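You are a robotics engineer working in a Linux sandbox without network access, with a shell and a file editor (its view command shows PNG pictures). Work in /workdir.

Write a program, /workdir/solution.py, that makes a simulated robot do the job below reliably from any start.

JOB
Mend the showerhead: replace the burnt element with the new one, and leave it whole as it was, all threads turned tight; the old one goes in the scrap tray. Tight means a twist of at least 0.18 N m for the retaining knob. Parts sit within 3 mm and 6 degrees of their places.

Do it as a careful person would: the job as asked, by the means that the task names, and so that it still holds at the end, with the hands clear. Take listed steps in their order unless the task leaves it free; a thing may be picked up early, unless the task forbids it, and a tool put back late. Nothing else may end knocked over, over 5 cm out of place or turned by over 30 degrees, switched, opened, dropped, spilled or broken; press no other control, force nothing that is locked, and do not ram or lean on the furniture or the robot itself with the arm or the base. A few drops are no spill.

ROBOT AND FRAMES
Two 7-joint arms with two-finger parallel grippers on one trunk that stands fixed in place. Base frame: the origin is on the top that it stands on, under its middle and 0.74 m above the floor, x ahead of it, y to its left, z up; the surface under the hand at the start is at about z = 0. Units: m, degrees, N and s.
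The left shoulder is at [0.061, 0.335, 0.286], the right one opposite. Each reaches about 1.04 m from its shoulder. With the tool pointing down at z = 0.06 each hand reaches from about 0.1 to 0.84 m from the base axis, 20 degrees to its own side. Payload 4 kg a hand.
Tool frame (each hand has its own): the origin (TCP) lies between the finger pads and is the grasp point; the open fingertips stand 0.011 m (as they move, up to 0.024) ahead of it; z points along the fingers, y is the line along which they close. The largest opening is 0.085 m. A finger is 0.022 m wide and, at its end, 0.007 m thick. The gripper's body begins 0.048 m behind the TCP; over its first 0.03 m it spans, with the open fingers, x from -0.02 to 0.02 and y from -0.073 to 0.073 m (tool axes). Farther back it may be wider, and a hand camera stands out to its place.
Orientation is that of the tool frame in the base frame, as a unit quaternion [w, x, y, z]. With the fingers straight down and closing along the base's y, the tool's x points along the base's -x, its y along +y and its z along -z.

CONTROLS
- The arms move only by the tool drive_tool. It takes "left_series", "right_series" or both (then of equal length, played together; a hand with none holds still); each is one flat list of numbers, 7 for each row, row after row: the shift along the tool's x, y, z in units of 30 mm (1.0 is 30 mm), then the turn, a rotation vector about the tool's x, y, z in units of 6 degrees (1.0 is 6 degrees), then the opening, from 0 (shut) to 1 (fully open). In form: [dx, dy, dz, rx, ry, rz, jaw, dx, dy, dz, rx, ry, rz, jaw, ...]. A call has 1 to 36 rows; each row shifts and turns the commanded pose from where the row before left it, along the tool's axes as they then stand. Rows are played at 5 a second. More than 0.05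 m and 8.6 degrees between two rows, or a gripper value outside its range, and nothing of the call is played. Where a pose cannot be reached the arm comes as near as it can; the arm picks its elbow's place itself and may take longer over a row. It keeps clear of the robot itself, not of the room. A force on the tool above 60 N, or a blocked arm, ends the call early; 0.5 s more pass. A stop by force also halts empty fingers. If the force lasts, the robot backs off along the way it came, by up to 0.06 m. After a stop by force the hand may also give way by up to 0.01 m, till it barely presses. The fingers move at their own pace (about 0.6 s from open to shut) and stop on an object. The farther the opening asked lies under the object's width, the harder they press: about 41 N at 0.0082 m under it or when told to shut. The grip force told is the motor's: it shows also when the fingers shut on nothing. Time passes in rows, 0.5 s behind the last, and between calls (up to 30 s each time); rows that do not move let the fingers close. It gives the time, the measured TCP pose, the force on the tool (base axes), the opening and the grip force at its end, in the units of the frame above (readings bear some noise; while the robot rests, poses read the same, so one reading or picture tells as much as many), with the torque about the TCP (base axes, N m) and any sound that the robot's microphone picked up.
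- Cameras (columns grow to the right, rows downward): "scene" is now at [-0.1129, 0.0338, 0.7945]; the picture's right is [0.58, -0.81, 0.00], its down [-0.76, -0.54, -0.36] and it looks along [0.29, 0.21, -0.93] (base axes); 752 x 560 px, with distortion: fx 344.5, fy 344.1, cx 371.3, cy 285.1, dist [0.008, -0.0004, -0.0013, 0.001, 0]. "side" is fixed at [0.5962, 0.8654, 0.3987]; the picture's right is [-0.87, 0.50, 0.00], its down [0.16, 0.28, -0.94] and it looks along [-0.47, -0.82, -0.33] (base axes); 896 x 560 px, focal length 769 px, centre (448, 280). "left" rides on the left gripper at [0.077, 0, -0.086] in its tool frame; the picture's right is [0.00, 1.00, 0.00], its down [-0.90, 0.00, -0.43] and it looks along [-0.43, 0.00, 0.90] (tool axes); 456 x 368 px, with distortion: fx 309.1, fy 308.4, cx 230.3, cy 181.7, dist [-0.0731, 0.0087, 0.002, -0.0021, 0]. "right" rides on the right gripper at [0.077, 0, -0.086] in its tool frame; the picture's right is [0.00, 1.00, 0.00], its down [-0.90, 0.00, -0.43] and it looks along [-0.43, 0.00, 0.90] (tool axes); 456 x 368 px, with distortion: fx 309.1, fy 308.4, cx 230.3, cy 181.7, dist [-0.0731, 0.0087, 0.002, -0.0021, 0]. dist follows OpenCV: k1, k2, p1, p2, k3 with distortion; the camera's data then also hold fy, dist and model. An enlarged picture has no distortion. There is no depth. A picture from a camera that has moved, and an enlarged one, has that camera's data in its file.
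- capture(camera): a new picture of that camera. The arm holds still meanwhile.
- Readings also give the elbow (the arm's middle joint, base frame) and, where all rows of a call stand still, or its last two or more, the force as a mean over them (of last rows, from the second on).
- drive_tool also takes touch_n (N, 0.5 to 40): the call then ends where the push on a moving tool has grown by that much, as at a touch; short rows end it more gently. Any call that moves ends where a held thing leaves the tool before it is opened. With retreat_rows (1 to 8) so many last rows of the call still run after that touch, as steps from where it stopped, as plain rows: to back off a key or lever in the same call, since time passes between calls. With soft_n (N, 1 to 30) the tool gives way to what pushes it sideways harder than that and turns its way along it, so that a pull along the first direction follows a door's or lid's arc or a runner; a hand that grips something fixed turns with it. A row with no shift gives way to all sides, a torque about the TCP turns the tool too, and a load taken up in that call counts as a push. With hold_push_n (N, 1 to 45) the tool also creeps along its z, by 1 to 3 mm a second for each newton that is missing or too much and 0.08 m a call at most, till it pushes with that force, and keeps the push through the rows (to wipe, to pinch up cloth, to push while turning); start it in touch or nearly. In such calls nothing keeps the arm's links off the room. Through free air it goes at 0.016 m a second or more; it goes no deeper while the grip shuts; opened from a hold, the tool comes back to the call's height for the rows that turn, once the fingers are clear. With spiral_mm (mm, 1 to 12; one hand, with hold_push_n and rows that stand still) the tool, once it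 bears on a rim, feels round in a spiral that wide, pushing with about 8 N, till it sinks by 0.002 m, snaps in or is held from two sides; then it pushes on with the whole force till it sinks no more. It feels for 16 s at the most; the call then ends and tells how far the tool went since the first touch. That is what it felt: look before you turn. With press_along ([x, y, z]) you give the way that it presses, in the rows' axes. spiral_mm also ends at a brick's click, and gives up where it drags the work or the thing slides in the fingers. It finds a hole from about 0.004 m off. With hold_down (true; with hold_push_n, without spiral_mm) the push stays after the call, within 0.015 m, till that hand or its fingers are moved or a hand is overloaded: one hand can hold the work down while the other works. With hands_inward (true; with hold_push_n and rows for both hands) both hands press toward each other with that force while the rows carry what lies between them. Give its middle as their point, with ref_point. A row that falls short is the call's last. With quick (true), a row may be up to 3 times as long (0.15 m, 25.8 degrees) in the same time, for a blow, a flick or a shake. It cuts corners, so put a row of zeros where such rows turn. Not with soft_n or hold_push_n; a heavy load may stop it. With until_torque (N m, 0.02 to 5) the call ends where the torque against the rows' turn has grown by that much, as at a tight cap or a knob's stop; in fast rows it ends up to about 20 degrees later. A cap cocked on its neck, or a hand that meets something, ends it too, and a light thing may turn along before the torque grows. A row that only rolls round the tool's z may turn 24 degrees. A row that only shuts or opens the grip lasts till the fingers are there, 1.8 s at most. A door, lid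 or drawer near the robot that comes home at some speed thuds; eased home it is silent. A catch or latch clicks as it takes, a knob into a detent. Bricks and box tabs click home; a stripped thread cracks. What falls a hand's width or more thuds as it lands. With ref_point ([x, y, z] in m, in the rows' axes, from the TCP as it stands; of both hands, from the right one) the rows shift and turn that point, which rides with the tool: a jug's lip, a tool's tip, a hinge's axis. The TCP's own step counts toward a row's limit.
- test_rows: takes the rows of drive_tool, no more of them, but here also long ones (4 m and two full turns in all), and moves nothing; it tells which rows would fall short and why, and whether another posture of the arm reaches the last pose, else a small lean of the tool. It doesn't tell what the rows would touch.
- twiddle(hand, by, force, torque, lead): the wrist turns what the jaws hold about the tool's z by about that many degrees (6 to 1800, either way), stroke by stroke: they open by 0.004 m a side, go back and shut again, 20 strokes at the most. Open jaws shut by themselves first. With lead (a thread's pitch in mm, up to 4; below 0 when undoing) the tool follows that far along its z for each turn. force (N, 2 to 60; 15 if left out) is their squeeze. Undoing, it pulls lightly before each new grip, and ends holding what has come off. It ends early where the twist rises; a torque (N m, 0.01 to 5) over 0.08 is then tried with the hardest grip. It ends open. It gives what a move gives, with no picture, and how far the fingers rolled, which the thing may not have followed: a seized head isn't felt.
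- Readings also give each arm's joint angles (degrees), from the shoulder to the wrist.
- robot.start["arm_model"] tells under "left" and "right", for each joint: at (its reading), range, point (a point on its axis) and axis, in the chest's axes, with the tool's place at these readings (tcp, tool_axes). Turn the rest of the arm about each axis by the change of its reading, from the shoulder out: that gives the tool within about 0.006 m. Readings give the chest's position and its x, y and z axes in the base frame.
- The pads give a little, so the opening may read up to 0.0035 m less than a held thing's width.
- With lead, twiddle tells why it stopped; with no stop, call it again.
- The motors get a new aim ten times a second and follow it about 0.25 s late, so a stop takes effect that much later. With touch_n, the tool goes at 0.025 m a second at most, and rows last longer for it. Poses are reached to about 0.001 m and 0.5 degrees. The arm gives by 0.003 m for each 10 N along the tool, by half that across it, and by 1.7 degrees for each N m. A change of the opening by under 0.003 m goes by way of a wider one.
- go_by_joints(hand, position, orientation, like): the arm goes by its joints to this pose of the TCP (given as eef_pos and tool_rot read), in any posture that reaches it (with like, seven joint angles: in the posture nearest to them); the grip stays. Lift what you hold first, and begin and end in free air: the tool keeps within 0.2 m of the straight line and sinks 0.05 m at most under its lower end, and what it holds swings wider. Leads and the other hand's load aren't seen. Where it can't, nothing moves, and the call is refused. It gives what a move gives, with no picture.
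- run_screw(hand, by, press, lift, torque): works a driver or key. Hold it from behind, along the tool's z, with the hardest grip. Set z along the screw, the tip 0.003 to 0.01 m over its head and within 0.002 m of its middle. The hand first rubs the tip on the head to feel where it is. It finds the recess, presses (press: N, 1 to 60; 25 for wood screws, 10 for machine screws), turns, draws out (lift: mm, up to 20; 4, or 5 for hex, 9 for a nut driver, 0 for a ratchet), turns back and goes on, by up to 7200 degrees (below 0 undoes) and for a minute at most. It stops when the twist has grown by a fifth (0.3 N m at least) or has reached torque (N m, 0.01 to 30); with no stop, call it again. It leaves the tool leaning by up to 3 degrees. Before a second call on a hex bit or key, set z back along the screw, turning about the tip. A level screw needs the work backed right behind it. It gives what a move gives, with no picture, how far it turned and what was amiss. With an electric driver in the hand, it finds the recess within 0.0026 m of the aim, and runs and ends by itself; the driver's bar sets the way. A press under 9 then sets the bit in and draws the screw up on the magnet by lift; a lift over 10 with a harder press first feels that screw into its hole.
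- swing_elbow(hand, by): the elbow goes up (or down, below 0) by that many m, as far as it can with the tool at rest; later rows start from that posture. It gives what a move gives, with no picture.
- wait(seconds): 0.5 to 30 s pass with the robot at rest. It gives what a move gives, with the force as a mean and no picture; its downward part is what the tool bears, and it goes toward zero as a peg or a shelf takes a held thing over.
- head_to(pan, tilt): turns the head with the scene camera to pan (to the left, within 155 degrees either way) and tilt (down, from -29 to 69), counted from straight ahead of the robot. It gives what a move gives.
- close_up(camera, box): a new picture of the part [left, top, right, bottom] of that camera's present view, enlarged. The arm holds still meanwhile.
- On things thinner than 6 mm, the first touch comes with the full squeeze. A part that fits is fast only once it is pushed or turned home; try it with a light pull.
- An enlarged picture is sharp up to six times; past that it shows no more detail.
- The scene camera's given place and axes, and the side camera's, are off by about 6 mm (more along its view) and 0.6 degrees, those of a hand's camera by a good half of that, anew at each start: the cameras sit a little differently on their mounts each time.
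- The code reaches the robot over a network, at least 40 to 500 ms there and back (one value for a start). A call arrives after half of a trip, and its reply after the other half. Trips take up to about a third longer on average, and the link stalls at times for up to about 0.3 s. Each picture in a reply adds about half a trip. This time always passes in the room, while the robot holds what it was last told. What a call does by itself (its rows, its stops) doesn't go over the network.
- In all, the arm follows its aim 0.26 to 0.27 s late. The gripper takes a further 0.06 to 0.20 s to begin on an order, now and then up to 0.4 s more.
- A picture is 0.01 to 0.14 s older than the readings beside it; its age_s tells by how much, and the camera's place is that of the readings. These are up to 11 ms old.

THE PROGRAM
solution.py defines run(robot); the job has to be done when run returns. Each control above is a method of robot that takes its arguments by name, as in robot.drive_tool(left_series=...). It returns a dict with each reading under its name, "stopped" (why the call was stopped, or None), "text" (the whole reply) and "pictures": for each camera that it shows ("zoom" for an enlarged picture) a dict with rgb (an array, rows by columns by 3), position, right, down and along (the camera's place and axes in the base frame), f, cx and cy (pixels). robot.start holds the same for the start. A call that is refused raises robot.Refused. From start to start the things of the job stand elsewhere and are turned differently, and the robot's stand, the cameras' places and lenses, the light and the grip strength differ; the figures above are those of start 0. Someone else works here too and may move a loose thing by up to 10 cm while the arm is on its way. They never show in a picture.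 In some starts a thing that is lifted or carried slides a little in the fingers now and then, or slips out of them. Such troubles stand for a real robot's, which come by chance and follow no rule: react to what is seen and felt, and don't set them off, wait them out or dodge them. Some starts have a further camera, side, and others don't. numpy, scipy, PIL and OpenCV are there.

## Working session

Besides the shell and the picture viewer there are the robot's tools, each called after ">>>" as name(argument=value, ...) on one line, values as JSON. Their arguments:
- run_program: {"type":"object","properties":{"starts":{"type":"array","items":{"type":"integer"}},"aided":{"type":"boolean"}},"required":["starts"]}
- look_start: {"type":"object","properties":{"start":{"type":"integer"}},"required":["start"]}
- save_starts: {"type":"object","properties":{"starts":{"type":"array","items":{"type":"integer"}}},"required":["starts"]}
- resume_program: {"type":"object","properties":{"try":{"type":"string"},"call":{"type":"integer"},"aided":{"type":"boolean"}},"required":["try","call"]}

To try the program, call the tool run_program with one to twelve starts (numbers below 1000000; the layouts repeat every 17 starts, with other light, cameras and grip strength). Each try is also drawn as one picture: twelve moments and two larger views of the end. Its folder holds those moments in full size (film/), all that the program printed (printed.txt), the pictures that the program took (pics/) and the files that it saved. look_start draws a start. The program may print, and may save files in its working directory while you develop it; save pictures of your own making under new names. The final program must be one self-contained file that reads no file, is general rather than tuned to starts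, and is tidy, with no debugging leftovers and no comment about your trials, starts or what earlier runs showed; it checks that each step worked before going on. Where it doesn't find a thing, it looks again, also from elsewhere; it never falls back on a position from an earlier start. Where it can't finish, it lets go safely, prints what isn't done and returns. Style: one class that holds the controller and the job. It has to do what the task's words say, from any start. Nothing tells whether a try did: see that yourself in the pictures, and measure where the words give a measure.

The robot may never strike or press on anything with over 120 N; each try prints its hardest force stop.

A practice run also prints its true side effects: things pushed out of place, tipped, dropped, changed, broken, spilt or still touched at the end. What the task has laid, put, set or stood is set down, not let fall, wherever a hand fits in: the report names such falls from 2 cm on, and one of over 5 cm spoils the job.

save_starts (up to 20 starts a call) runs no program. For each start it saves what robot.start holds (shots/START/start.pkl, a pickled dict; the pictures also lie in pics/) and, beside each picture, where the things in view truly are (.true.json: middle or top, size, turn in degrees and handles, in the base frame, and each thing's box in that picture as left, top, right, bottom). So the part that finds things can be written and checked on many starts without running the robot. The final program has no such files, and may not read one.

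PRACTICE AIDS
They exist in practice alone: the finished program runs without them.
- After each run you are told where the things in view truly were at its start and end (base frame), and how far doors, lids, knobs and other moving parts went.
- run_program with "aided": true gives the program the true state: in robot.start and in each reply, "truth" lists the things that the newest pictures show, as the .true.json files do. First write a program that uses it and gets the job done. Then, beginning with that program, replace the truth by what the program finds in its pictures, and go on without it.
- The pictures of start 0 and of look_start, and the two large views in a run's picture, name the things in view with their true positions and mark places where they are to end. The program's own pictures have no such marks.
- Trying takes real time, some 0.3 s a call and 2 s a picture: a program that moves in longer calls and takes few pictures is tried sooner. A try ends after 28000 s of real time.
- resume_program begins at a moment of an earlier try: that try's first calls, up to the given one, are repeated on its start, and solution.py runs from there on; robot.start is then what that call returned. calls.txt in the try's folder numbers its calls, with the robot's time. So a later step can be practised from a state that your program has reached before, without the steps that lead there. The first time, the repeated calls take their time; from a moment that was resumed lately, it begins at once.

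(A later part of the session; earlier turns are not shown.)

```bash
cd /workdir; cat src/c_plan.py src/d_see.py
```

```text
    # ------------------------------------------------------------------ planning

    def other_arm(self, hand):
        return self.balls(OTHER[hand], self.joints(OTHER[hand]))

    def travel_height(self, hand):
        held = self.held[hand]
        return TRAVEL_HEIGHT + (PARTS[held.name].grip + 0.005 if held else TIP_AHEAD)

    def is_clear(self, hand, postures, other, room=None):
        covers = [self.balls(hand, posture) for posture in postures]
        return (all(self.robot_gap(balls, other) > 0.003 for balls in covers)
                and (room is None or all(self.room_gap(room, balls[11:-1]) > 0.003 for balls in covers)))

    def route(self, hand, goal, onward):
        """The poses of a way up, over the table and down to the goal from which the hand can go onward; else None."""
        start, base, top = self.aim[hand], self.arms[hand].base, self.travel_height(hand)
        room, other = self.room(), self.other_arm(hand)
        above_start, above_goal = self.raised(start, max(start[2], top)), self.raised(goal, max(goal[2], top))
        if np.linalg.norm(goal[:2] - start[:2]) < 0.02 and np.abs(goal[3:] - start[3:]).max() < 1.0:
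            above_start, above_goal = (self.raised(pose, max(start[2], goal[2])) for pose in (start, goal))
            room = None
        middle = (above_start + above_goal) / 2.0
        wide = np.r_[base + 0.38 * self.heading(self.bearing(middle[:2] - base)), middle[2:]]
        for detour in ([], [wide], [middle + [0.08, 0.0, 0.04, 0.0, 0.0]]):
            corners = [above_start, *detour, above_goal]
            rise, sink = self.line(start, above_start), self.line(above_goal, goal)
            level = sum((self.line(a, b) for a, b in zip(corners, corners[1:])), [])
            if level:
                rise, level = rise + rise[-1:], level + (level[-1:] if sink else [])
            poses = rise + level + sink
            postures = self.trace(hand, self.joints(hand), poses + self.line(goal, onward))
            if postures == [] or (
                    postures and abs(self.elbow_offset(hand, postures[-1])) < 0.17 and self.is_clear(hand, postures, other)
                    and self.is_clear(hand, postures[len(rise):len(rise) + len(level)], other, room)):
                return poses
        return None

    def travel_by_joints(self, hand, goal, onward, elbows):
        """Go to the goal from high above, with the elbow at the first of the given offsets that suits."""
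        top = self.travel_height(hand) + 0.06
        above_goal, other = self.raised(goal, max(goal[2], top)), self.other_arm(hand)
        down = self.line(above_goal, goal)
        for elbow_out in elbows:
            joints = self.posture(hand, above_goal, elbow_out)
            postures = None if joints is None else self.trace(hand, joints, [above_goal] + down + self.line(goal, onward))
            if postures and self.is_clear(hand, postures, other):
                self.move_to_height(hand, max(self.aim[hand][2], top))
                if self.go_by_joints(hand, above_goal, joints):
                    self.drive(hand, down + [goal])
                    return True
        return False

    def try_travel(self, hand, goal, onward):
        """Go to the goal, in a posture from which the hand can go on to the pose onward. Tell if there was a way."""
        poses = self.route(hand, goal, onward)
        if poses is None:
            return self.travel_by_joints(hand, goal, onward, ELBOW_CHOICES)
        self.drive(hand, poses + poses[-1:])
        return True

    def travel(self, hand, goal, onward=None):
        if not self.try_travel(hand, goal, goal if onward is None else onward):
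            raise RuntimeError(f"the {hand} hand has no free way to {np.round(goal[:2], 2)}")

    def go_to_rest(self, hand):
        rest = self.rest_pose(hand)
        if np.linalg.norm(self.aim[hand] - rest) > 0.01 and not self.travel_by_joints(hand, rest, rest, [0.0]):
            self.travel(hand, rest)

    def best_pose(self, hand, choices, room):
        """Of pairs of a cost and a pose, the cheapest that the hand can get down to, with room to spare; else None."""
        other = self.balls(OTHER[hand], self.posture(OTHER[hand], self.rest_pose(OTHER[hand])))
        fixed = np.vstack([other, POST_BALLS, self.balls(hand, self.joints(hand))[:5]])
        ranked = []
        for cost, pose in choices:
            axes = self.tool_axes(pose)
            balls = np.c_[pose[:3] + HAND_BALLS[:, :3] @ axes.T, HAND_BALLS[:, 3]]
            reach = np.linalg.norm(pose[:3] - 0.3095 * axes[:, 2] - self.arms[hand].points[1])
            gap = min(self.room_gap(room, balls), self.gap(balls, fixed) - 0.006)
            if 0.255 < reach < 0.72 and gap > 0.0 and (balls[2:, 2] - balls[2:, 3]).min() > 0.004:
                ranked.append((cost + 60.0 * max(0.025 - gap, 0.0), len(ranked), pose))
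        for cost, _, pose in sorted(ranked)[:15]:
            high = self.raised(pose, max(pose[2], TRAVEL_HEIGHT + 0.07))
            for elbow_out in ELBOW_CHOICES:
                joints = self.posture(hand, high, elbow_out)
                postures = None if joints is None else self.trace(hand, joints, [high] + self.line(high, pose))
                if postures and self.is_clear(hand, postures, other):
                    return cost, pose
        return None

    def pose_choices(self, hand, place, height, like=None, tilts=(0.0,)):
        """Poses over a place with their costs: best is a relaxed wrist, or a yaw like the given one."""
        middle = self.facing_out(hand, place)
        like = middle + 20.0 * SIDE[hand] if like is None else like
        return [(abs(yaw - like) / 90.0 + abs(tilt) / 15.0, np.array([*place[:2], height, yaw, tilt]))
                for yaw in like + 15.0 * np.arange(-24, 25) if abs(yaw - middle) < 168.0 for tilt in tilts]

    def over_rod(self, hand, like=None):
        """The pose in which a hand hovers over the rod and can go on down to the element; else None."""
        lowest = PARTS["burnt element"].seat + PARTS["burnt element"].grip
        found = self.best_pose(hand, self.pose_choices(hand, self.rod, lowest, like), self.room(["showerhead"]))
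        return None if found is None else self.raised(found[1], HOVER_HEIGHT)

    def pipe_pose(self, lean, back=0.0):
        pose = np.array([*(self.rod + PIPE_GRIP[0] * self.heading(self.pipe)), PIPE_GRIP[1], self.pipe + 180.0, -lean])
        pose[:3] -= back * self.tool_axes(pose)[:, 2]
        return pose

    def roll_sweep(self, hand, joints, pose, room):
        """For each yaw that the worker can take over the rod: its balls as it hovers, at the knob and at the element."""
        heights = [HOVER_HEIGHT] + [PARTS[name].seat + PARTS[name].grip for name in ("knob", "burnt element")]
        middle = self.facing_out(hand, pose)
        sweep = {}
        for way in (1, -1):
            turned = joints
            for steps in itertools.count(0 if way > 0 else 1):
                yaw = pose[3] + way * steps * ROLL_STEP
                postures = self.trace(hand, turned, [np.array([*self.rod, z, yaw, 0.0]) for z in heights])
                if postures is None or abs(yaw - middle) > 190.0:
                    break
                turned = postures[0]
                covers = [self.balls(hand, posture) for posture in postures]
                sweep[way * steps] = (yaw, covers, [self.room_gap(room, balls[17:-1]) for balls in covers])
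        return [sweep[key] for key in sorted(sweep)]

    def plan_hold(self, worker, joints, pose):
        """How the other hand best holds the pipe while the worker, hovering in this posture, works at the rod."""
        holder = OTHER[worker]
        room = self.room(["showerhead"])
        sweep = self.roll_sweep(worker, joints, pose, room)
        if not sweep:
            return None
        yaws = np.array([yaw for yaw, _, _ in sweep])
        resting = self.posture(holder, self.rest_pose(holder))
        plans = []
        for elbow_out, lean in itertools.product((0.0, 0.10, 0.17, 0.22, 0.26), (36.0, 30.0, 25.0)):
            near = self.pipe_pose(lean, PIPE_APPROACH)
            high = self.raised(near, TRAVEL_HEIGHT + TIP_AHEAD + 0.06)
            entry = self.posture(holder, high, elbow_out)
            inward = None if entry is None else self.trace(
                holder, entry, self.line(high, near) + self.line(near, self.pipe_pose(lean)))
            if inward is None:
                continue
            way_in = [self.balls(holder, posture) for posture in [*np.linspace(resting, entry, 8), *inward]]
            if min(self.robot_gap(balls, POST_BALLS) for balls in way_in) < 0.003:
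                continue
            table_gap = min(self.room_gap(room, balls[11:-1]) for balls in way_in)
            holding, way_in = way_in[-1], np.vstack(way_in)
            gaps = np.array([[min(self.robot_gap(balls, other), free + 0.01)
                              for balls, other, free in zip(covers, (way_in, holding, holding), frees)]
                             for _, covers, frees in sweep])
            runs, count = ndimage.label(gaps[:, 1] > 0.008)
            for run in range(1, count + 1):
                inside = np.flatnonzero(runs == run)
                waiting = np.minimum(gaps[inside].min(axis=1), 0.03) - 2e-5 * np.abs(yaws[inside] - pose[3])
                wait = inside[np.argmax(waiting)]
                while len(inside) > 21 or (len(inside) > 13 and gaps[inside[[0, -1]], 1].min() < 0.016):
                    ends = inside[[0, -1]]
                    worth = np.minimum(gaps[ends, 1], 0.04) - 1e-5 * np.abs(yaws[ends] - yaws[wait]) + (ends == wait)
                    inside = inside[1:] if worth[0] < worth[1] else inside[:-1]
                stroke = yaws[inside[-1]] - yaws[inside[0]]
                if stroke >= 60.0 and waiting.max() > 0.004 and table_gap > -0.012:
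                    score = (min(stroke, 200.0) / 100.0 + 40.0 * waiting.max() + 60.0 * min(table_gap, 0.012)
                             + 20.0 * min(gaps[inside, 1].min(), 0.025) - 1.5 * elbow_out)
                    plans.append(SimpleNamespace(score=score, holder=holder, elbow_out=elbow_out, lean=lean,
                                                 wait_yaw=yaws[wait], stroke=(yaws[inside[0]], yaws[inside[-1]])))
        return max(plans, key=lambda plan: plan.score, default=None)

    # ------------------------------------------------------------------ pictures

    def read_lens(self, hand):
        """Where a hand's camera sits in the tool frame, and the size of its pictures."""
        picture = self.robot.start["pictures"][hand]
        tcp, tool = self.measured(hand)
        return SimpleNamespace(
            origin=tool.T @ (np.array(picture["position"]) - tcp), focal=picture["f"],
            axes=tool.T @ np.c_[picture["right"], picture["down"], picture["along"]],
            centre=np.array([picture["cx"], picture["cy"]]), size=np.array(picture["rgb"].shape[1::-1], float))

    def make_view(self, hand, picture):
        """A picture without distortion, with the place that its camera has after calibration."""
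        focal = np.array([picture["f"], picture.get("fy", picture["f"])], float)
        centre = np.array([picture["cx"], picture["cy"]], float)
        rgb = np.ascontiguousarray(picture["rgb"]).astype(np.float32)
        if picture.get("dist") is not None:
            matrix = np.array([[focal[0], 0, centre[0]], [0, focal[1], centre[1]], [0, 0, 1]])
            maps = cv2.initUndistortRectifyMap(matrix, np.array(picture["dist"], float), None, matrix,
                                               rgb.shape[1::-1], cv2.CV_32FC1)
            rgb = cv2.remap(rgb, *maps, cv2.INTER_LINEAR, borderMode=cv2.BORDER_REPLICATE)
        log = np.log(cv2.GaussianBlur(rgb, (0, 0), 0.7) + 12.0)
        across, along = cv2.Sobel(log, -1, 1, 0) / 8.0, cv2.Sobel(log, -1, 0, 1) / 8.0
        tensor = np.dstack([(across ** 2 - along ** 2).sum(2), (2 * across * along).sum(2),
                            (across ** 2 + along ** 2).sum(2)])
        tensor = cv2.GaussianBlur(tensor, (0, 0), 1.0)
        view = SimpleNamespace(
            hand=hand, rgb=rgb, log=log, focal=focal, centre=centre, edges=tensor[..., :2] / (tensor[..., 2:] + 6e-4),
            given=(np.array(picture["position"], float), np.c_[picture["right"], picture["down"], picture["along"]]),
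            tool=self.measured(hand), width=self.state[hand + "_width"])
        self.remount(view, self.mount.get(hand, np.zeros(6)))
        return view

    def remount(self, view, mount):
        origin, axes = view.given
        view.origin, view.axes = origin + axes @ mount[:3], axes @ self.turn(mount[3:])

    def capture(self, hand):
        return self.make_view(hand, self.call("capture", camera=hand)["pictures"][hand])

    def close_up(self, hand, point, radius):
        """An enlarged picture of what lies within radius of a point, as far as the camera sees it."""
        lens = self.lenses[hand]
        tcp, tool = self.measured(hand)
        local = lens.axes.T @ (tool.T @ (point - tcp) - lens.origin)
        half = lens.size * np.clip(lens.focal * radius / local[2] / lens.size[1], 0.12, 0.5)
        middle = np.clip(lens.centre + lens.focal * local[:2] / local[2], half, lens.size - half)
        box = [int(round(value)) for value in (*(middle - half), *(middle + half))]
        return self.make_view(hand, self.call("close_up", camera=hand, box=box)["pictures"]["zoom"])

    @staticmethod
    def project(view, points):
        local = (points - view.origin) @ view.axes
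        return view.centre + view.focal * local[..., :2] / np.maximum(local[..., 2:], 1e-3)

    @staticmethod
    def on_plane(view, pixels, point, normal=UP):
        rays = np.c_[(pixels - view.centre) / view.focal, np.ones(len(pixels))] @ view.axes.T
        return view.origin + rays * (((point - view.origin) @ normal) / (rays @ normal))[:, None]

    @staticmethod
    def sample(image, pixels):
        """The image at the pixels (any leading axes), zero outside it."""
        flat = pixels.reshape(-1, 2).astype(np.float32)
        grid = np.resize(flat, (len(flat) // 1024 + 1, 1024, 2))
        values = cv2.remap(image, grid, None, cv2.INTER_LINEAR, borderValue=0)
        return values.reshape(-1, *image.shape[2:])[:len(flat)].reshape(*pixels.shape[:-1], *image.shape[2:])

    @staticmethod
    def in_picture(view, pixels):
        return np.all((pixels > 2.0) & (pixels < np.array(view.rgb.shape[1::-1]) - 3.0), axis=-1)

    # -------------------------------------------------------- outlines of things

    @staticmethod
    def across(axis):
        first = np.cross(axis, [0.0, 1.0, 0.0] if abs(axis[1]) < 0.9 else [1.0, 0.0, 0.0])
        first /= np.linalg.norm(first)
        return first, np.cross(axis, first)

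    @staticmethod
    def solids(name, foot, axis=UP):
        """The cylinders (foot, axis, length, radius) of a thing, which hide what lies behind them."""
        return [(foot + low * axis, axis, high - low, min(r_low, r_high))
                for low, r_low, high, r_high in SHAPES[name].sections]

    @staticmethod
    def fingers(view):
        tcp, tool = view.tool
        return [(tcp + tool @ [x, side * (view.width / 2 + y), z], tool[:, 2], TIP_AHEAD - z - short, radius)
                for side in (1, -1)
                for x, y, z, short, radius in ((0.0065, 0.004, -0.02, 0.0, 0.006), (-0.0065, 0.004, -0.02, 0.0, 0.006),
                                               (0.0, 0.005, -0.02, 0.0, 0.006), (0.0, 0.016, -0.07, 0.02, 0.016))]

    def visible(self, view, points, solids):
        shown = self.in_picture(view, self.project(view, points))
        rays = view.origin - points
        for foot, axis, length, radius in solids:
            height, rise = (points - foot) @ axis, rays @ axis + 1e-9
            offset, drift = points - foot - np.outer(height, axis), rays - np.outer(rise, axis)
            a, b = (drift ** 2).sum(1) + 1e-12, (offset * drift).sum(1)
            root = np.sqrt(np.maximum(b ** 2 - a * ((offset ** 2).sum(1) - (radius - 0.0004) ** 2), 0.0))
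            ends = np.sort([(0.0004 - height) / rise, (length - 0.0004 - height) / rise], axis=0)
            enter = np.maximum(np.maximum((-b - root) / a, ends[0]), 0.0)
            shown &= enter >= np.minimum((-b + root) / a, ends[1])
        return shown

    def outline(self, view, name, foot, axis, hiders=(), sides=True):
        """Points on the edges of a thing that the camera sees, and the ways that the edges run there."""
        first, second = self.across(axis)
        points, ways = [], []
        for height, radius in SHAPES[name].rings:
            angles = np.linspace(0.0, 2.0 * np.pi, int(14 + 900 * radius), endpoint=False)[:, None]
            points.append(foot + height * axis + radius * (np.cos(angles) * first + np.sin(angles) * second))
            ways.append(np.cos(angles) * second - np.sin(angles) * first)
        eye = view.origin - foot
        distance = np.hypot(eye @ first, eye @ second)
        for low, r_low, high, r_high in SHAPES[name].sections if sides else []:
            if high - low > 0.014 and distance > 1.3 * r_low:
                shares = np.linspace(0.15, 0.85, int((high - low) / 0.005))[:, None]
                for side in (1, -1):
                    angle = np.arctan2(eye @ second, eye @ first) + side * np.arccos(r_low / distance)
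                    out = np.cos(angle) * first + np.sin(angle) * second
                    way = (high - low) * axis + (r_high - r_low) * out
                    points.append(foot + low * axis + r_low * out + shares * way)
                    ways.append(np.tile(way / np.linalg.norm(way), (len(shares), 1)))
        points, ways = np.vstack(points), np.vstack(ways)
        shown = self.visible(view, points, [*self.solids(name, foot, axis), *self.fingers(view), *hiders])
        return points[shown], ways[shown]

    def edge_normals(self, view, points, ways):
        pixels = self.project(view, points)
        tangent = self.project(view, points + 1e-4 * ways) - pixels
        tangent /= np.linalg.norm(tangent, axis=-1, keepdims=True) + 1e-12
        return pixels, tangent[..., ::-1] * [1.0, -1.0]

    def edge_support(self, view, points, ways):
        """For each point, how well an edge of the picture runs along its way: 1 at best, 0 by chance."""
        pixels, normals = self.edge_normals(view, points, ways)
        doubled = np.stack([normals[..., 0] ** 2 - normals[..., 1] ** 2, 2.0 * normals.prod(-1)], axis=-1)
        return (self.sample(view.edges, pixels) * doubled).sum(-1)

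    def edge_matches(self, view, points, ways, reach):
        """For outline points, the pixels of the nearest clear edge within reach (m), across the outline."""
        pixels, normals = self.edge_normals(view, points, ways)
        reach = max(reach * view.focal[0] / np.linalg.norm(points.mean(0) - view.origin), 1.6)
        steps = np.arange(-np.ceil(reach) - 1.0, np.ceil(reach) + 1.1, 0.5)
        profile = self.sample(view.rgb, pixels[:, None] + steps[:, None] * normals[:, None])
        slope = ndimage.gaussian_filter1d(profile, 1.5, axis=1, order=1, mode="nearest")
        slope = np.linalg.norm(slope, axis=2) / (profile.mean((1, 2))[:, None] + 12.0)
        peak = (slope[:, 1:-1] >= slope[:, :-2]) & (slope[:, 1:-1] > slope[:, 2:])
        liking = peak * np.sqrt(slope[:, 1:-1]) * np.exp(-0.5 * (steps[1:-1] / reach) ** 2)
        best, rows = liking.argmax(1) + 1, np.arange(len(points))
        before, here, after = (slope[rows, best + k] for k in (-1, 0, 1))
        offset = steps[best] + 0.25 * (after - before) / np.maximum(2.0 * here - before - after, 1e-6)
        found = (liking.max(1) > 0.0) & (here > 0.008)
        weights = np.minimum(here / 0.04, 1.0)
        return points[found], normals[found], (pixels + offset[:, None] * normals)[found], weights[found]

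    def dot_matches(self, view, name, foot, axis, hiders, reach):
        """The same for the spray holes of the rose, each against the ring that it belongs to."""
        height, radii = SHAPES[name].dots
        middle = foot + height * axis
        size = 0.0012 * view.focal[0] / np.linalg.norm(middle - view.origin)
        grey = view.rgb.mean(2)
        near, far = (cv2.GaussianBlur(grey, (0, 0), k * size) for k in (0.7, 2.0))
        dark = (far - near) / (far + 12.0)
        peaks = (dark == ndimage.maximum_filter(dark, int(4 * size) | 1)) & (dark > 0.05)
        v, u = np.array(np.nonzero(peaks[1:-1, 1:-1])) + 1
        pixels = np.c_[u, v].astype(float)
        for k, (before, after) in enumerate(((dark[v, u - 1], dark[v, u + 1]), (dark[v - 1, u], dark[v + 1, u]))):
            pixels[:, k] += 0.5 * (after - before) / np.maximum(2.0 * dark[v, u] - before - after, 1e-6)
        out = self.on_plane(view, pixels, middle, axis) - middle
        distance = np.linalg.norm(out, axis=1, keepdims=True)
        ring = radii[np.abs(distance - radii).argmin(1)][:, None]
        points = middle + out * ring / distance
        keep = (np.abs(distance - ring)[:, 0] < reach + 0.0004) & self.visible(
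            view, points, [*self.solids(name, foot, axis), *self.fingers(view), *hiders])
        normals = self.edge_normals(view, points, np.cross(axis, out / distance))[1]
        return points[keep], normals[keep], pixels[keep], np.full(keep.sum(), 3.0)

    def matches(self, view, name, foot, axis, hiders, reach):
        points, ways = self.outline(view, name, foot, axis, hiders)
        if len(points) < 12:
            return None
        found = [self.edge_matches(view, points, ways, reach)]
        if hasattr(SHAPES[name], "dots"):
            found.append(self.dot_matches(view, name, foot, axis, hiders, reach))
        return [np.concatenate(column) for column in zip(*found)]

    def fit(self, view, name, foot, axis, freedom, hiders=()):
        """Move a thing's outline onto the picture's edges.

        The rows of freedom are the shifts and turns about the foot (six numbers) that are to be expected.
        Gives the foot, the axis, the share of the outline that was met and the number of its points in view.
        """
        freedom = np.array(freedom, float)
        total = np.zeros(len(freedom))
        for reach in (0.002, 0.0015, 0.001, 0.0006, 0.0005):
            found = self.matches(view, name, foot, axis, hiders, reach)
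            if found is None or len(found[0]) < 10:
                return SimpleNamespace(foot=foot, axis=axis, score=0.0, points=0)
            points, normals, targets, weights = found
            pixels = self.project(view, points)
            error = ((targets - pixels) * normals).sum(1)
            jacobian = np.array([((self.project(view, points + 0.01 * (row[:3] + np.cross(row[3:], points - foot)))
                                   - pixels) * normals).sum(1) / 0.01 for row in freedom]).T
            spread = max(0.35 * reach * view.focal[0] / np.linalg.norm(foot - view.origin), 0.5)
            step = np.zeros(len(freedom))
            for _ in range(5):
                trust = weights / (1.0 + ((error - jacobian @ step) / spread) ** 2) ** 2
                step = np.linalg.solve(jacobian.T @ (jacobian * trust[:, None]) + np.eye(len(step)),
                                       jacobian.T @ (trust * error) - total)
            total += step
            foot, axis = foot + step @ freedom[:, :3], self.turn(step @ freedom[:, 3:]) @ axis
        points, ways = self.outline(view, name, foot, axis, hiders)
        score = self.edge_support(view, points, ways).mean() if len(points) else 0.0
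        return SimpleNamespace(foot=foot, axis=axis, score=score, points=len(points))

    def search(self, view, name, foot, axis, shifts, hiders=()):
        """The shift of a thing at which its outline agrees best with the picture, and that agreement."""
        points, ways = self.outline(view, name, foot, axis, hiders)
        if len(points) < 12:
            return shifts[0], 0.0
        scores = self.edge_support(view, points + shifts[:, None], ways).mean(1)
        return shifts[scores.argmax()], scores.max()

    @staticmethod
    def grid(reach, step, first=(1.0, 0.0, 0.0), second=(0.0, 1.0, 0.0)):
        marks = np.arange(-reach, reach + step / 2, step)
        return np.array([a * np.array(first) + b * np.array(second) for a in marks for b in marks])

    def fit_standing(self, view, name, foot, reach, hiders, rises):
        """Find an upright thing within reach of a place, or of those that lie this much higher on the line of sight."""
        sight = foot + SHAPES[name].face[0] * UP - view.origin
        shifts = self.grid(reach, max(1.6 * np.linalg.norm(sight) / view.focal[0], reach / 30.0))
        freedom = np.eye(3, 6) * [[0.01], [0.01], [0.003 if len(rises) > 1 else 0.0003]]
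        starts = [foot + rise * sight / sight[2] for rise in rises]
        return max((self.fit(view, name, start + self.search(view, name, start, UP, shifts, hiders)[0], UP, freedom, hiders)
                    for start in starts), key=self.merit)

    @staticmethod
    def merit(found):
        return found.score * found.points / (found.points + 20.0)
```

```bash
cd /workdir; cat src/e_find.py src/f_look.py
```

```text
    # ------------------------------------------------------------ finding things

    @staticmethod
    def chroma(view):
        """The logs of red and of blue over green, and that of green."""
        return np.dstack([view.log[..., ::2] - view.log[..., 1:2], view.log[..., 1]])

    def learn_table_colour(self, hand, views):
        """The table's colour in this hand's camera: the most common one on the plane of the table."""
        points = self.grid(0.4, 0.01)
        points = points[points[:, 0] > 0.0]
        samples = np.vstack([
            self.sample(self.chroma(view), self.project(view, points[self.visible(view, points, self.fingers(view))]))
            for view in views])
        counts, reds, blues = np.histogram2d(*samples.T[:2], bins=np.arange(-1.0, 1.0, 0.03))
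        red, blue = np.unravel_index(ndimage.gaussian_filter(counts, 1.0).argmax(), counts.shape)
        near = np.linalg.norm(samples[:, :2] - [reds[red], blues[blue]] - 0.015, axis=1) < 0.1
        self.table_colour[hand] = np.median(samples[near], axis=0)

    def coloured(self, view, colour):
        """A picture that is 1 where the view has this colour."""
        *middle, tolerance, darkest, lightest = COLOURS[colour]
        shades = self.chroma(view) - self.table_colour[view.hand]
        return ((np.linalg.norm(shades[..., :2] - middle, axis=2) < tolerance)
                & (shades[..., 2] > darkest) & (shades[..., 2] < lightest)).astype(np.float32)

    def seat(self, name, rod=None):
        """Where the foot of the body or of a part is when it sits on the showerhead."""
        return np.r_[(self.rod if rod is None else rod)[:2], 0.0 if name == "body" else PARTS[name].seat]

    def held_pose(self, hand):
        """The foot and the axis of what a hand holds."""
        tcp, tool = self.measured(hand)
        return tcp + tool @ self.held[hand].foot, tool @ self.held[hand].axis

    def hiders(self, hand, name, foot):
        """The solids that may hide a thing at this place from a hand's camera."""
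        held = self.held[hand]
        solids = self.solids(held.name, *self.held_pose(hand)) if held else []
        solids += [(np.r_[arm.base, 0.0], UP, 0.3, 0.046) for arm in self.arms.values()]
        rod = foot if name in ("body", "pipe", *self.stack) else self.rod
        for other in ("body", *self.stack) if rod is not None else ():
            solids += self.solids(other, self.seat(other, rod)) if other != name else []
        return solids

    def face_points(self, name):
        height, inner, outer = SHAPES[name].face
        return np.array([[*(self.heading(30.0 * k) * (outer if k % 2 else inner)), height] for k in range(12)])

    def has_colour(self, view, name, foot):
        points = foot + self.face_points(name)
        points = points[self.visible(view, points, [*self.fingers(view), *self.hiders(view.hand, name, foot)])]
        colour = self.sample(self.coloured(view, SHAPES[name].colour), self.project(view, points))
        return len(points) >= 3 and colour.mean() > 0.45

    def confirm(self, view, name, foot, reach, rises=None):
        """The fit of an upright thing that is expected within reach of a place, if it is there; else None."""
        rises = rises or ([0.0] if view.hand in self.mount else CAMERA_DOUBT)
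        found = self.fit_standing(view, name, foot, reach, self.hiders(view.hand, name, foot), rises)
        good = found.score > GOOD_FIT and found.points >= 25 and self.has_colour(view, name, found.foot)
        return found if good else None

    def height_on_rod(self, view, name):
        """How far above its seat a part sits on the rod; None if it is not there."""
        foot, hiders = self.seat(name), self.hiders(view.hand, name, self.rod)
        shift, _ = self.search(view, name, foot, UP, np.arange(-0.003, 0.016, 0.0005)[:, None] * UP, hiders)
        found = self.fit(view, name, foot + shift, UP, np.eye(3, 6) * [[0.0002], [0.0002], [0.005]], hiders)
        return found.foot[2] - foot[2] if found.score > GOOD_FIT and self.has_colour(view, name, found.foot) else None

    def find(self, view, name, height):
        """The best fit of an upright thing with its foot at this height, anywhere in the picture; else None."""
        shape, (rows, columns) = SHAPES[name], view.rgb.shape[:2]
        pixels = np.mgrid[0:columns:2, 0:rows:2].reshape(2, -1).T
        feet = self.on_plane(view, pixels, (height + shape.face[0]) * UP) - shape.face[0] * UP
        possible = (np.abs(feet[:, 0] - 0.25) < 0.3) & (np.abs(feet[:, 1]) < 0.62)
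        taken = [(place, PARTS[other].radius) for other, place in self.loose.items() if other != name]
        if self.rod is not None and name not in ("body", *self.stack):
            taken.append((self.rod, 0.055))
        for place, radius in taken:
            possible &= np.linalg.norm(feet[:, :2] - place[:2], axis=1) > radius
        feet = feet[possible]
        colour = self.sample(self.coloured(view, shape.colour), self.project(view, feet[:, None] + self.face_points(name)))
        feet = feet[colour.mean(1) > 0.5]
        if len(feet) == 0:
            return None
        circle = np.array([[*self.heading(angle), 0.0] for angle in np.arange(0.0, 360.0, 18.0)])
        rings = [z * UP + radius * circle for z, radius in shape.rings if z > shape.face[0] - 0.006]
        ways = np.tile(np.cross(UP, circle), (len(rings), 1))
        scores = self.edge_support(view, feet[:, None] + np.vstack(rings), ways).mean(1)
        fits = []
        while scores.max() > 0.15 and len(fits) < 4:
            foot = feet[scores.argmax()]
            scores[np.linalg.norm(feet - foot, axis=1) < 0.012] = 0.0
            fits.append(self.confirm(view, name, foot, 0.004, CAMERA_DOUBT[1:4]))
        return max(filter(None, fits), key=self.merit, default=None)

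    def fit_pipe(self, view, rod):
        """The direction in which the pipe leaves the showerhead, and the merit of that fit."""
        foot, hiders = np.r_[rod[:2], PIPE_HEIGHT], self.hiders(view.hand, "pipe", rod)
        pale, blocking = self.coloured(view, "pale"), [*hiders, *self.fingers(view)]

        def stripe(angle):
            along, aside = np.r_[self.heading(angle), 0.0], np.r_[self.heading(angle + 90.0), 0.0]
            points = foot + np.linspace(0.07, 0.115, 8)[:, None, None] * along + np.outer([-0.02, -0.008, 0.008, 0.02], aside)
            shown = self.visible(view, points.reshape(-1, 3), blocking).reshape(-1, 4)
            return (self.sample(pale, self.project(view, points)) * shown * [-1, 1, 1, -1]).sum()

        def support(angle):
            return self.edge_support(view, *self.outline(view, "pipe", foot, np.r_[self.heading(angle), 0.0], hiders)).sum()

        rough = max(range(-180, 180, 3), key=stripe)
        if stripe(rough) < 3.0:
            return rough, 0.0
        angle = max(rough + np.arange(-5.0, 5.1, 0.7), key=support)
        freedom = [[0, 0, 0, 0, 0, 0.05], [0.001, 0, 0, 0, 0, 0], [0, 0.001, 0, 0, 0, 0]]
        found = self.fit(view, "pipe", foot, np.r_[self.heading(angle), 0.0], freedom, hiders)
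        return self.bearing(found.foot[:2] + 0.1 * found.axis[:2] - rod[:2]), self.merit(found)

    def find_tray(self, view, colour):
        """The cells of the map that a tray of this colour covers, as far as the picture shows it; else None."""
        points = np.dstack([self.map_points(), np.full(MAP_SHAPE, TRAY_HEIGHT / 2.0)])
        cells = self.sample(self.coloured(view, colour), self.project(view, points)) > 0.5
        labels, count = ndimage.label(ndimage.binary_opening(cells, iterations=2))
        if count == 0:
            return None
        hull = cv2.convexHull(np.argwhere(labels == np.bincount(labels[labels > 0]).argmax())[:, ::-1].astype(np.int32))
        short, long = sorted(MAP_CELL * np.array(cv2.minAreaRect(hull)[1]))
        return cv2.fillConvexPoly(np.zeros(MAP_SHAPE, np.uint8), hull, 1) > 0 if 0.06 < short and long < 0.19 else None

    # -------------------------------------------------------- filling in the map

    def unhidden(self, view):
        """A picture that is 0 where the hand and the things with known places cover the table."""
        solids = self.fingers(view) + self.hiders(view.hand, None, None)
        if self.rod is not None:
            solids += self.solids("pipe", np.r_[self.rod, PIPE_HEIGHT], np.r_[self.heading(self.pipe), 0.0])
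        for name, place in self.loose.items():
            solids += self.solids(name, place)
        mask = np.ones(view.rgb.shape[:2], np.float32)
        angles = np.linspace(0.0, 2.0 * np.pi, 16, endpoint=False)[:, None]
        for foot, axis, length, radius in solids:
            first, second = self.across(axis)
            ring = foot + (radius + 0.01) * (np.cos(angles) * first + np.sin(angles) * second)
            pixels = self.project(view, np.vstack([ring - 0.005 * axis, ring + (length + 0.01) * axis]))
            cv2.fillConvexPoly(mask, cv2.convexHull(np.clip(pixels, -1e4, 1e4).astype(np.int32)), 0.0)
        return mask

    def add_to_map(self, view):
        """Where a picture shows the bare table, nothing stands anywhere along the line of sight."""
        shown, table = self.unhidden(view), self.coloured(view, "table")
        bare = cv2.erode(table, np.ones((5, 5))) * shown
        for level, height in enumerate(OPEN_LEVELS):
            pixels = self.project(view, np.dstack([self.map_points(), np.full(MAP_SHAPE, height)]))
            self.open_at[level] |= self.sample(bare, pixels) > 0.5
            if level == 0:
                self.covered |= self.sample(cv2.erode(1.0 - table, np.ones((3, 3))) * shown, pixels) > 0.5
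        for colour in ("red", "yellow"):
            cells = self.find_tray(view, colour)
            if cells is not None:
                self.in_tray |= cells
        self.open_at[0] &= ~self.in_tray
        self.update_ground()

    def update_ground(self):
        """Heights from the lines of sight. What ends the bare table ahead, like the leaflet, rises from its edge."""
        carved = np.where(self.open_at.any(0), OPEN_LEVELS[self.open_at.argmax(0)], CLUTTER_HEIGHT) * self.covered
        ahead = self.map_points()[..., 0]
        edge = np.maximum((ahead * ndimage.binary_opening(self.open_at[0], np.ones((1, 7)))).max(0), LEAFLET_FROM)
        self.ground = np.maximum(carved, np.minimum(LEAFLET_SLOPE * (ahead - edge), LEAFLET_HEIGHT))
        near_tray = ndimage.binary_dilation(self.in_tray, iterations=3)
        self.ground[near_tray] = np.minimum(self.ground[near_tray], TRAY_HEIGHT)
        self.ground[self.in_tray] = TRAY_HEIGHT

    # --------------------------------------------------------------- calibration

    def fit_mount(self, hand, views, name, foot):
        """The correction of a camera's place with which its pictures of one thing agree; None if they don't."""
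        mount, doubt = np.zeros(6), np.array([0.0035, 0.0035, 0.006] + [0.006] * 3 + [0.02] * 2)

        def errors(unknowns):
            changes, columns = unknowns * doubt, [unknowns * 0.3]
            for view, scale, points, normals, targets, weights in sights:
                self.remount(view, changes[:6])
                misses = ((self.project(view, foot + np.r_[changes[6:], 0.0] + points) - targets) * normals).sum(1)
                columns.append(np.arcsinh(misses * scale / 0.0002) * np.sqrt(8.0 * weights / weights.sum()))
            return np.concatenate(columns)

        for reach, rises in ((0.018, CAMERA_DOUBT), (0.003, [0.0])):
            fits = [(view, self.confirm(view, name, foot, reach, rises)) for view in views]
            fits = [(view, found) for view, found in fits if found and found.score > SURE_FIT - 0.05]
            if len(fits) < 3:
                return None
            sights = []
            for view, found in fits:
                points, *rest = self.matches(view, name, found.foot, UP, self.hiders(hand, name, found.foot), 0.0006)
                sights.append((view, np.linalg.norm(found.foot - view.origin) / view.focal[0], points - found.foot, *rest))
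            changes = optimize.least_squares(errors, np.r_[mount, 0.0, 0.0] / doubt).x * doubt
            mount, foot = changes[:6], foot + np.r_[changes[6:], 0.0]
            for view in views:
                self.remount(view, mount)
        return mount if max(np.linalg.norm(found.foot - foot) for _, found in fits) < 0.0015 else None

    def fit_held(self, hand):
        """See how the part sits between the fingers. Tell whether it was seen."""
        held = self.held[hand]
        part, (foot, axis), (tcp, tool) = PARTS[held.name], self.held_pose(hand), self.measured(hand)
        view = self.close_up(hand, foot + part.height / 2.0 * axis, part.radius + 0.022)
        shifts = self.grid(0.016, 0.001, tool[:, 0], tool[:, 2])
        sliding = np.c_[(tool * [0.005, 0.0005, 0.005]).T, np.zeros((3, 3))]
        tipping = np.vstack([sliding, np.r_[np.zeros(3), 0.03 * tool[:, 1]]])
        fits = []
        for lean in (0.0, -3.0, 3.0, -7.0, 7.0, -12.0, 12.0, -18.0, 18.0):
            leaning = self.turn(np.radians(lean) * tool[:, 1]) @ axis
            lowered = foot + part.height * (axis - leaning)
            shift, _ = self.search(view, held.name, lowered, leaning, shifts)
            found = self.fit(view, held.name, lowered + shift, leaning, tipping if lean else sliding)
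            fits.append((found.score - (TILT_DOUBT + 0.003 * abs(lean) if lean else 0.0), found))
        found = max(fits, key=lambda fit: fit[0])[1]
        if found.score > GOOD_FIT:
            held.foot, held.axis = tool.T @ (found.foot - tcp), tool.T @ found.axis
        return found.score > GOOD_FIT

    # ------------------------------------------------------------------- looking

    def look_around(self, hand, poses):
        """Pictures from a hand's place of rest and from those of the poses that it can reach."""
        self.go_to_rest(OTHER[hand])
        self.go_to_rest(hand)
        yield self.capture(hand)
        for x, y, z, turn, tilt in poses:
            pose = np.array([x, y * SIDE[hand], z, 180.0 + turn * SIDE[hand], tilt])
            way = self.route(hand, pose, pose)
            if way is not None:
                self.drive(hand, way + [pose])
                yield self.capture(hand)

    def look_again(self, hand):
        """Pictures from where the hand is, from higher up, and then from all over the table."""
        yield self.capture(hand)
        start = self.aim[hand]
        for aside in (0.0, 0.08, -0.08):
            pose = self.raised(start + np.r_[aside * self.heading(start[3] + 90.0), 0.0, 0.0, -start[4]], 0.33)
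            way = self.route(hand, pose, pose)
            if way is not None:
                self.drive(hand, way + [pose])
                yield self.capture(hand)
        for poses in SURVEYS:
            for looker in (hand, OTHER[hand]):
                yield from self.look_around(looker, poses)

    def find_showerhead(self, view):
        """The merit of the fit, the place of the rod and the direction of the pipe; else None."""
        name = self.top_shape()
        if "knob" in self.stack:
            knob = self.find(view, "knob", PARTS["knob"].seat)
            found = knob and self.confirm(view, name, self.seat(name, knob.foot), 0.012)
        else:
            found = self.find(view, name, self.seat(name)[2])
        if not found or found.score < SURE_FIT:
            return None
        pipe, merit = self.fit_pipe(view, found.foot)
        return (self.merit(found) + merit, found.foot[:2], pipe) if merit > 0.1 else None

    def find_loose(self, view, name):
        found = self.find(view, name, 0.002)
        return found if found and found.score > SURE_FIT else None

    def find_scrap_tray(self, view):
        cells = self.find_tray(view, "red")
        return cells if cells is not None and self.depth(cells).max() > 0.042 else None

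    def shows_scrap(self, view):
        """Whether something as dark and as large as the burnt element is in the scrap tray."""
        points = np.c_[self.map_points()[self.tray], np.full(self.tray.sum(), TRAY_HEIGHT)]
        points = points[self.visible(view, points, self.fingers(view))]
        return np.sum(self.sample(self.coloured(view, "dark"), self.project(view, points)) > 0.5) > 15

    def survey(self):
        """Find the showerhead, the new element and the scrap tray, and map the table."""
        for hand in HANDS:
            self.move_to_height(hand, max(self.aim[hand][2], 0.36))
        for hand in sorted(HANDS, key=lambda hand: -SIDE[hand] * self.aim[hand][1]):
            self.go_to_rest(hand)
        views = []
        for poses in SURVEYS:
            for hand in HANDS:
                views += self.look_around(hand, poses)
                self.learn_table_colour(hand, [view for view in views if view.hand == hand])
            heads = list(filter(None, map(self.find_showerhead, views)))
            if heads:
                _, self.rod, self.pipe = max(heads, key=lambda head: head[0])
            elements = list(filter(None, (self.find_loose(view, "new element") for view in views)))
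            trays = [cells for cells in map(self.find_scrap_tray, views) if cells is not None]
            if heads and elements and trays:
                self.loose["new element"] = max(elements, key=self.merit).foot
                self.tray = max(trays, key=np.sum)
                for view in views:
                    self.add_to_map(view)
                return
        things = (("the showerhead", heads), ("the new element", elements), ("the scrap tray", trays))
        raise RuntimeError(" and ".join(name for name, found in things if not found) + " could not be found")

    def search_for(self, hand, name, finder):
        """What the finder makes of the first picture that shows the thing."""
        for view in self.look_again(hand):
            found = finder(view)
            if found is not None:
                return found
        raise RuntimeError(f"the {name} could not be found")

    def calibrate(self, hand, name, foot):
        """Look at a thing from two heights and several sides, to learn where the camera sits on the hand."""
        start, views = self.aim[hand], []
        middle, radius = foot + SHAPES[name].face[0] * UP, max(radius for _, radius in SHAPES[name].rings) + 0.018
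        for rise, turn in ((0.06, 0.0), (0.0, 0.0), (0.0, 64.0), (0.0, -64.0)):
            for share in (1.0, 0.5):
                pose = start + share * np.array([0.0, 0.0, rise, turn, 0.0])
                way = self.route(hand, pose, pose)
                if way is not None:
                    self.drive(hand, way + [pose])
                    views.append(self.close_up(hand, middle, radius))
                    break
        self.travel(hand, start)
        mount = self.fit_mount(hand, views, name, foot)
        if mount is None:
            raise RuntimeError(f"the pictures of the {hand} camera do not agree")
        self.mount[hand] = mount

    def top_shape(self):
        return "rose" if "rose" in self.stack else "body"

    def measure_rod(self, radius=0.07):
        """Measure the rod's place from where the worker is. Give the picture, or None if the rod is not there."""
        name = self.top_shape()
        view = self.close_up(self.worker, np.r_[self.rod, SHAPES[name].face[0] + self.seat(name)[2]], radius)
        found = self.confirm(view, name, self.seat(name), 0.016)
        if found:
            self.rod = found.foot[:2]
        return view if found else None

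    def follow_showerhead(self):
        _, self.rod, self.pipe = self.search_for(self.worker, "showerhead", self.find_showerhead)

    def hover_pose(self):
        """The pose in which the worker hovers over the rod."""
        pose = self.over_rod(self.worker, self.rod_yaw)
        if pose is None:
            raise RuntimeError(f"the {self.worker} hand can not get at the showerhead")
        self.rod_yaw = pose[3]
        return self.raised(pose, self.hover_height(self.worker))

    def hover_height(self, hand):
        return max(HOVER_HEIGHT, self.travel_height(hand))

    def view_showerhead(self):
        """Bring the worker over the showerhead and measure it. A wide load stays aside, out of the camera's way."""
        hand = self.worker
        radius = PARTS[self.held[hand].name].radius if self.held[hand] else 0.0
        for _ in range(3):
            self.go_to_rest(OTHER[hand])
            hover = self.hover_pose()
            aside = hover + np.r_[(radius + 0.015) * self.heading(hover[3]), 0.0, 0.0, 0.0]
            if radius < 0.03 or not self.try_travel(hand, aside, hover):
                self.travel(hand, hover, self.raised(hover, PARTS["new element"].seat + PARTS["new element"].grip))
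            if self.measure_rod():
                if hand not in self.mount:
                    self.calibrate(hand, self.top_shape(), self.seat(self.top_shape()))
                    continue
                return
            self.follow_showerhead()
        raise RuntimeError("the showerhead could not be measured")

    def view_pipe(self):
        """Measure the showerhead with its pipe from above, and end over the rod with the elbow up."""
        hand = self.worker
        for _ in range(3):
            self.go_to_rest(OTHER[hand])
            hover = self.hover_pose()
            high = self.raised(hover + np.r_[0.04 * self.heading(self.pipe), 0.0, 0.0, 0.0], 0.27)
            if not self.travel_by_joints(hand, high, hover, ELBOW_CHOICES):
                self.travel(hand, high, hover)
            view = self.measure_rod(radius=0.13)
            pipe, merit = self.fit_pipe(view, self.rod) if view else (None, 0.0)
            if merit > 0.1:
                self.pipe = pipe
                return self.view_showerhead()
            self.follow_showerhead()
        raise RuntimeError("the showerhead's pipe could not be measured")

    def is_bare(self, hand, place, radius):
        """Look at the table round a place, and enter in the map what stands there."""
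        view = self.capture(hand)
        points = np.dstack([self.map_points(), np.zeros(MAP_SHAPE)])
        strange = cv2.erode(1.0 - self.coloured(view, "nearly table"), np.ones((5, 5))) * self.unhidden(view)
        taken = self.sample(strange, self.project(view, points)) > 0.5
        taken &= np.linalg.norm(points[..., :2] - place[:2], axis=-1) < radius + 0.03
        self.open_at &= ~taken
        self.covered |= taken
        self.update_ground()
        return np.sum(taken & (np.linalg.norm(points[..., :2] - place[:2], axis=-1) < radius)) < 3
```

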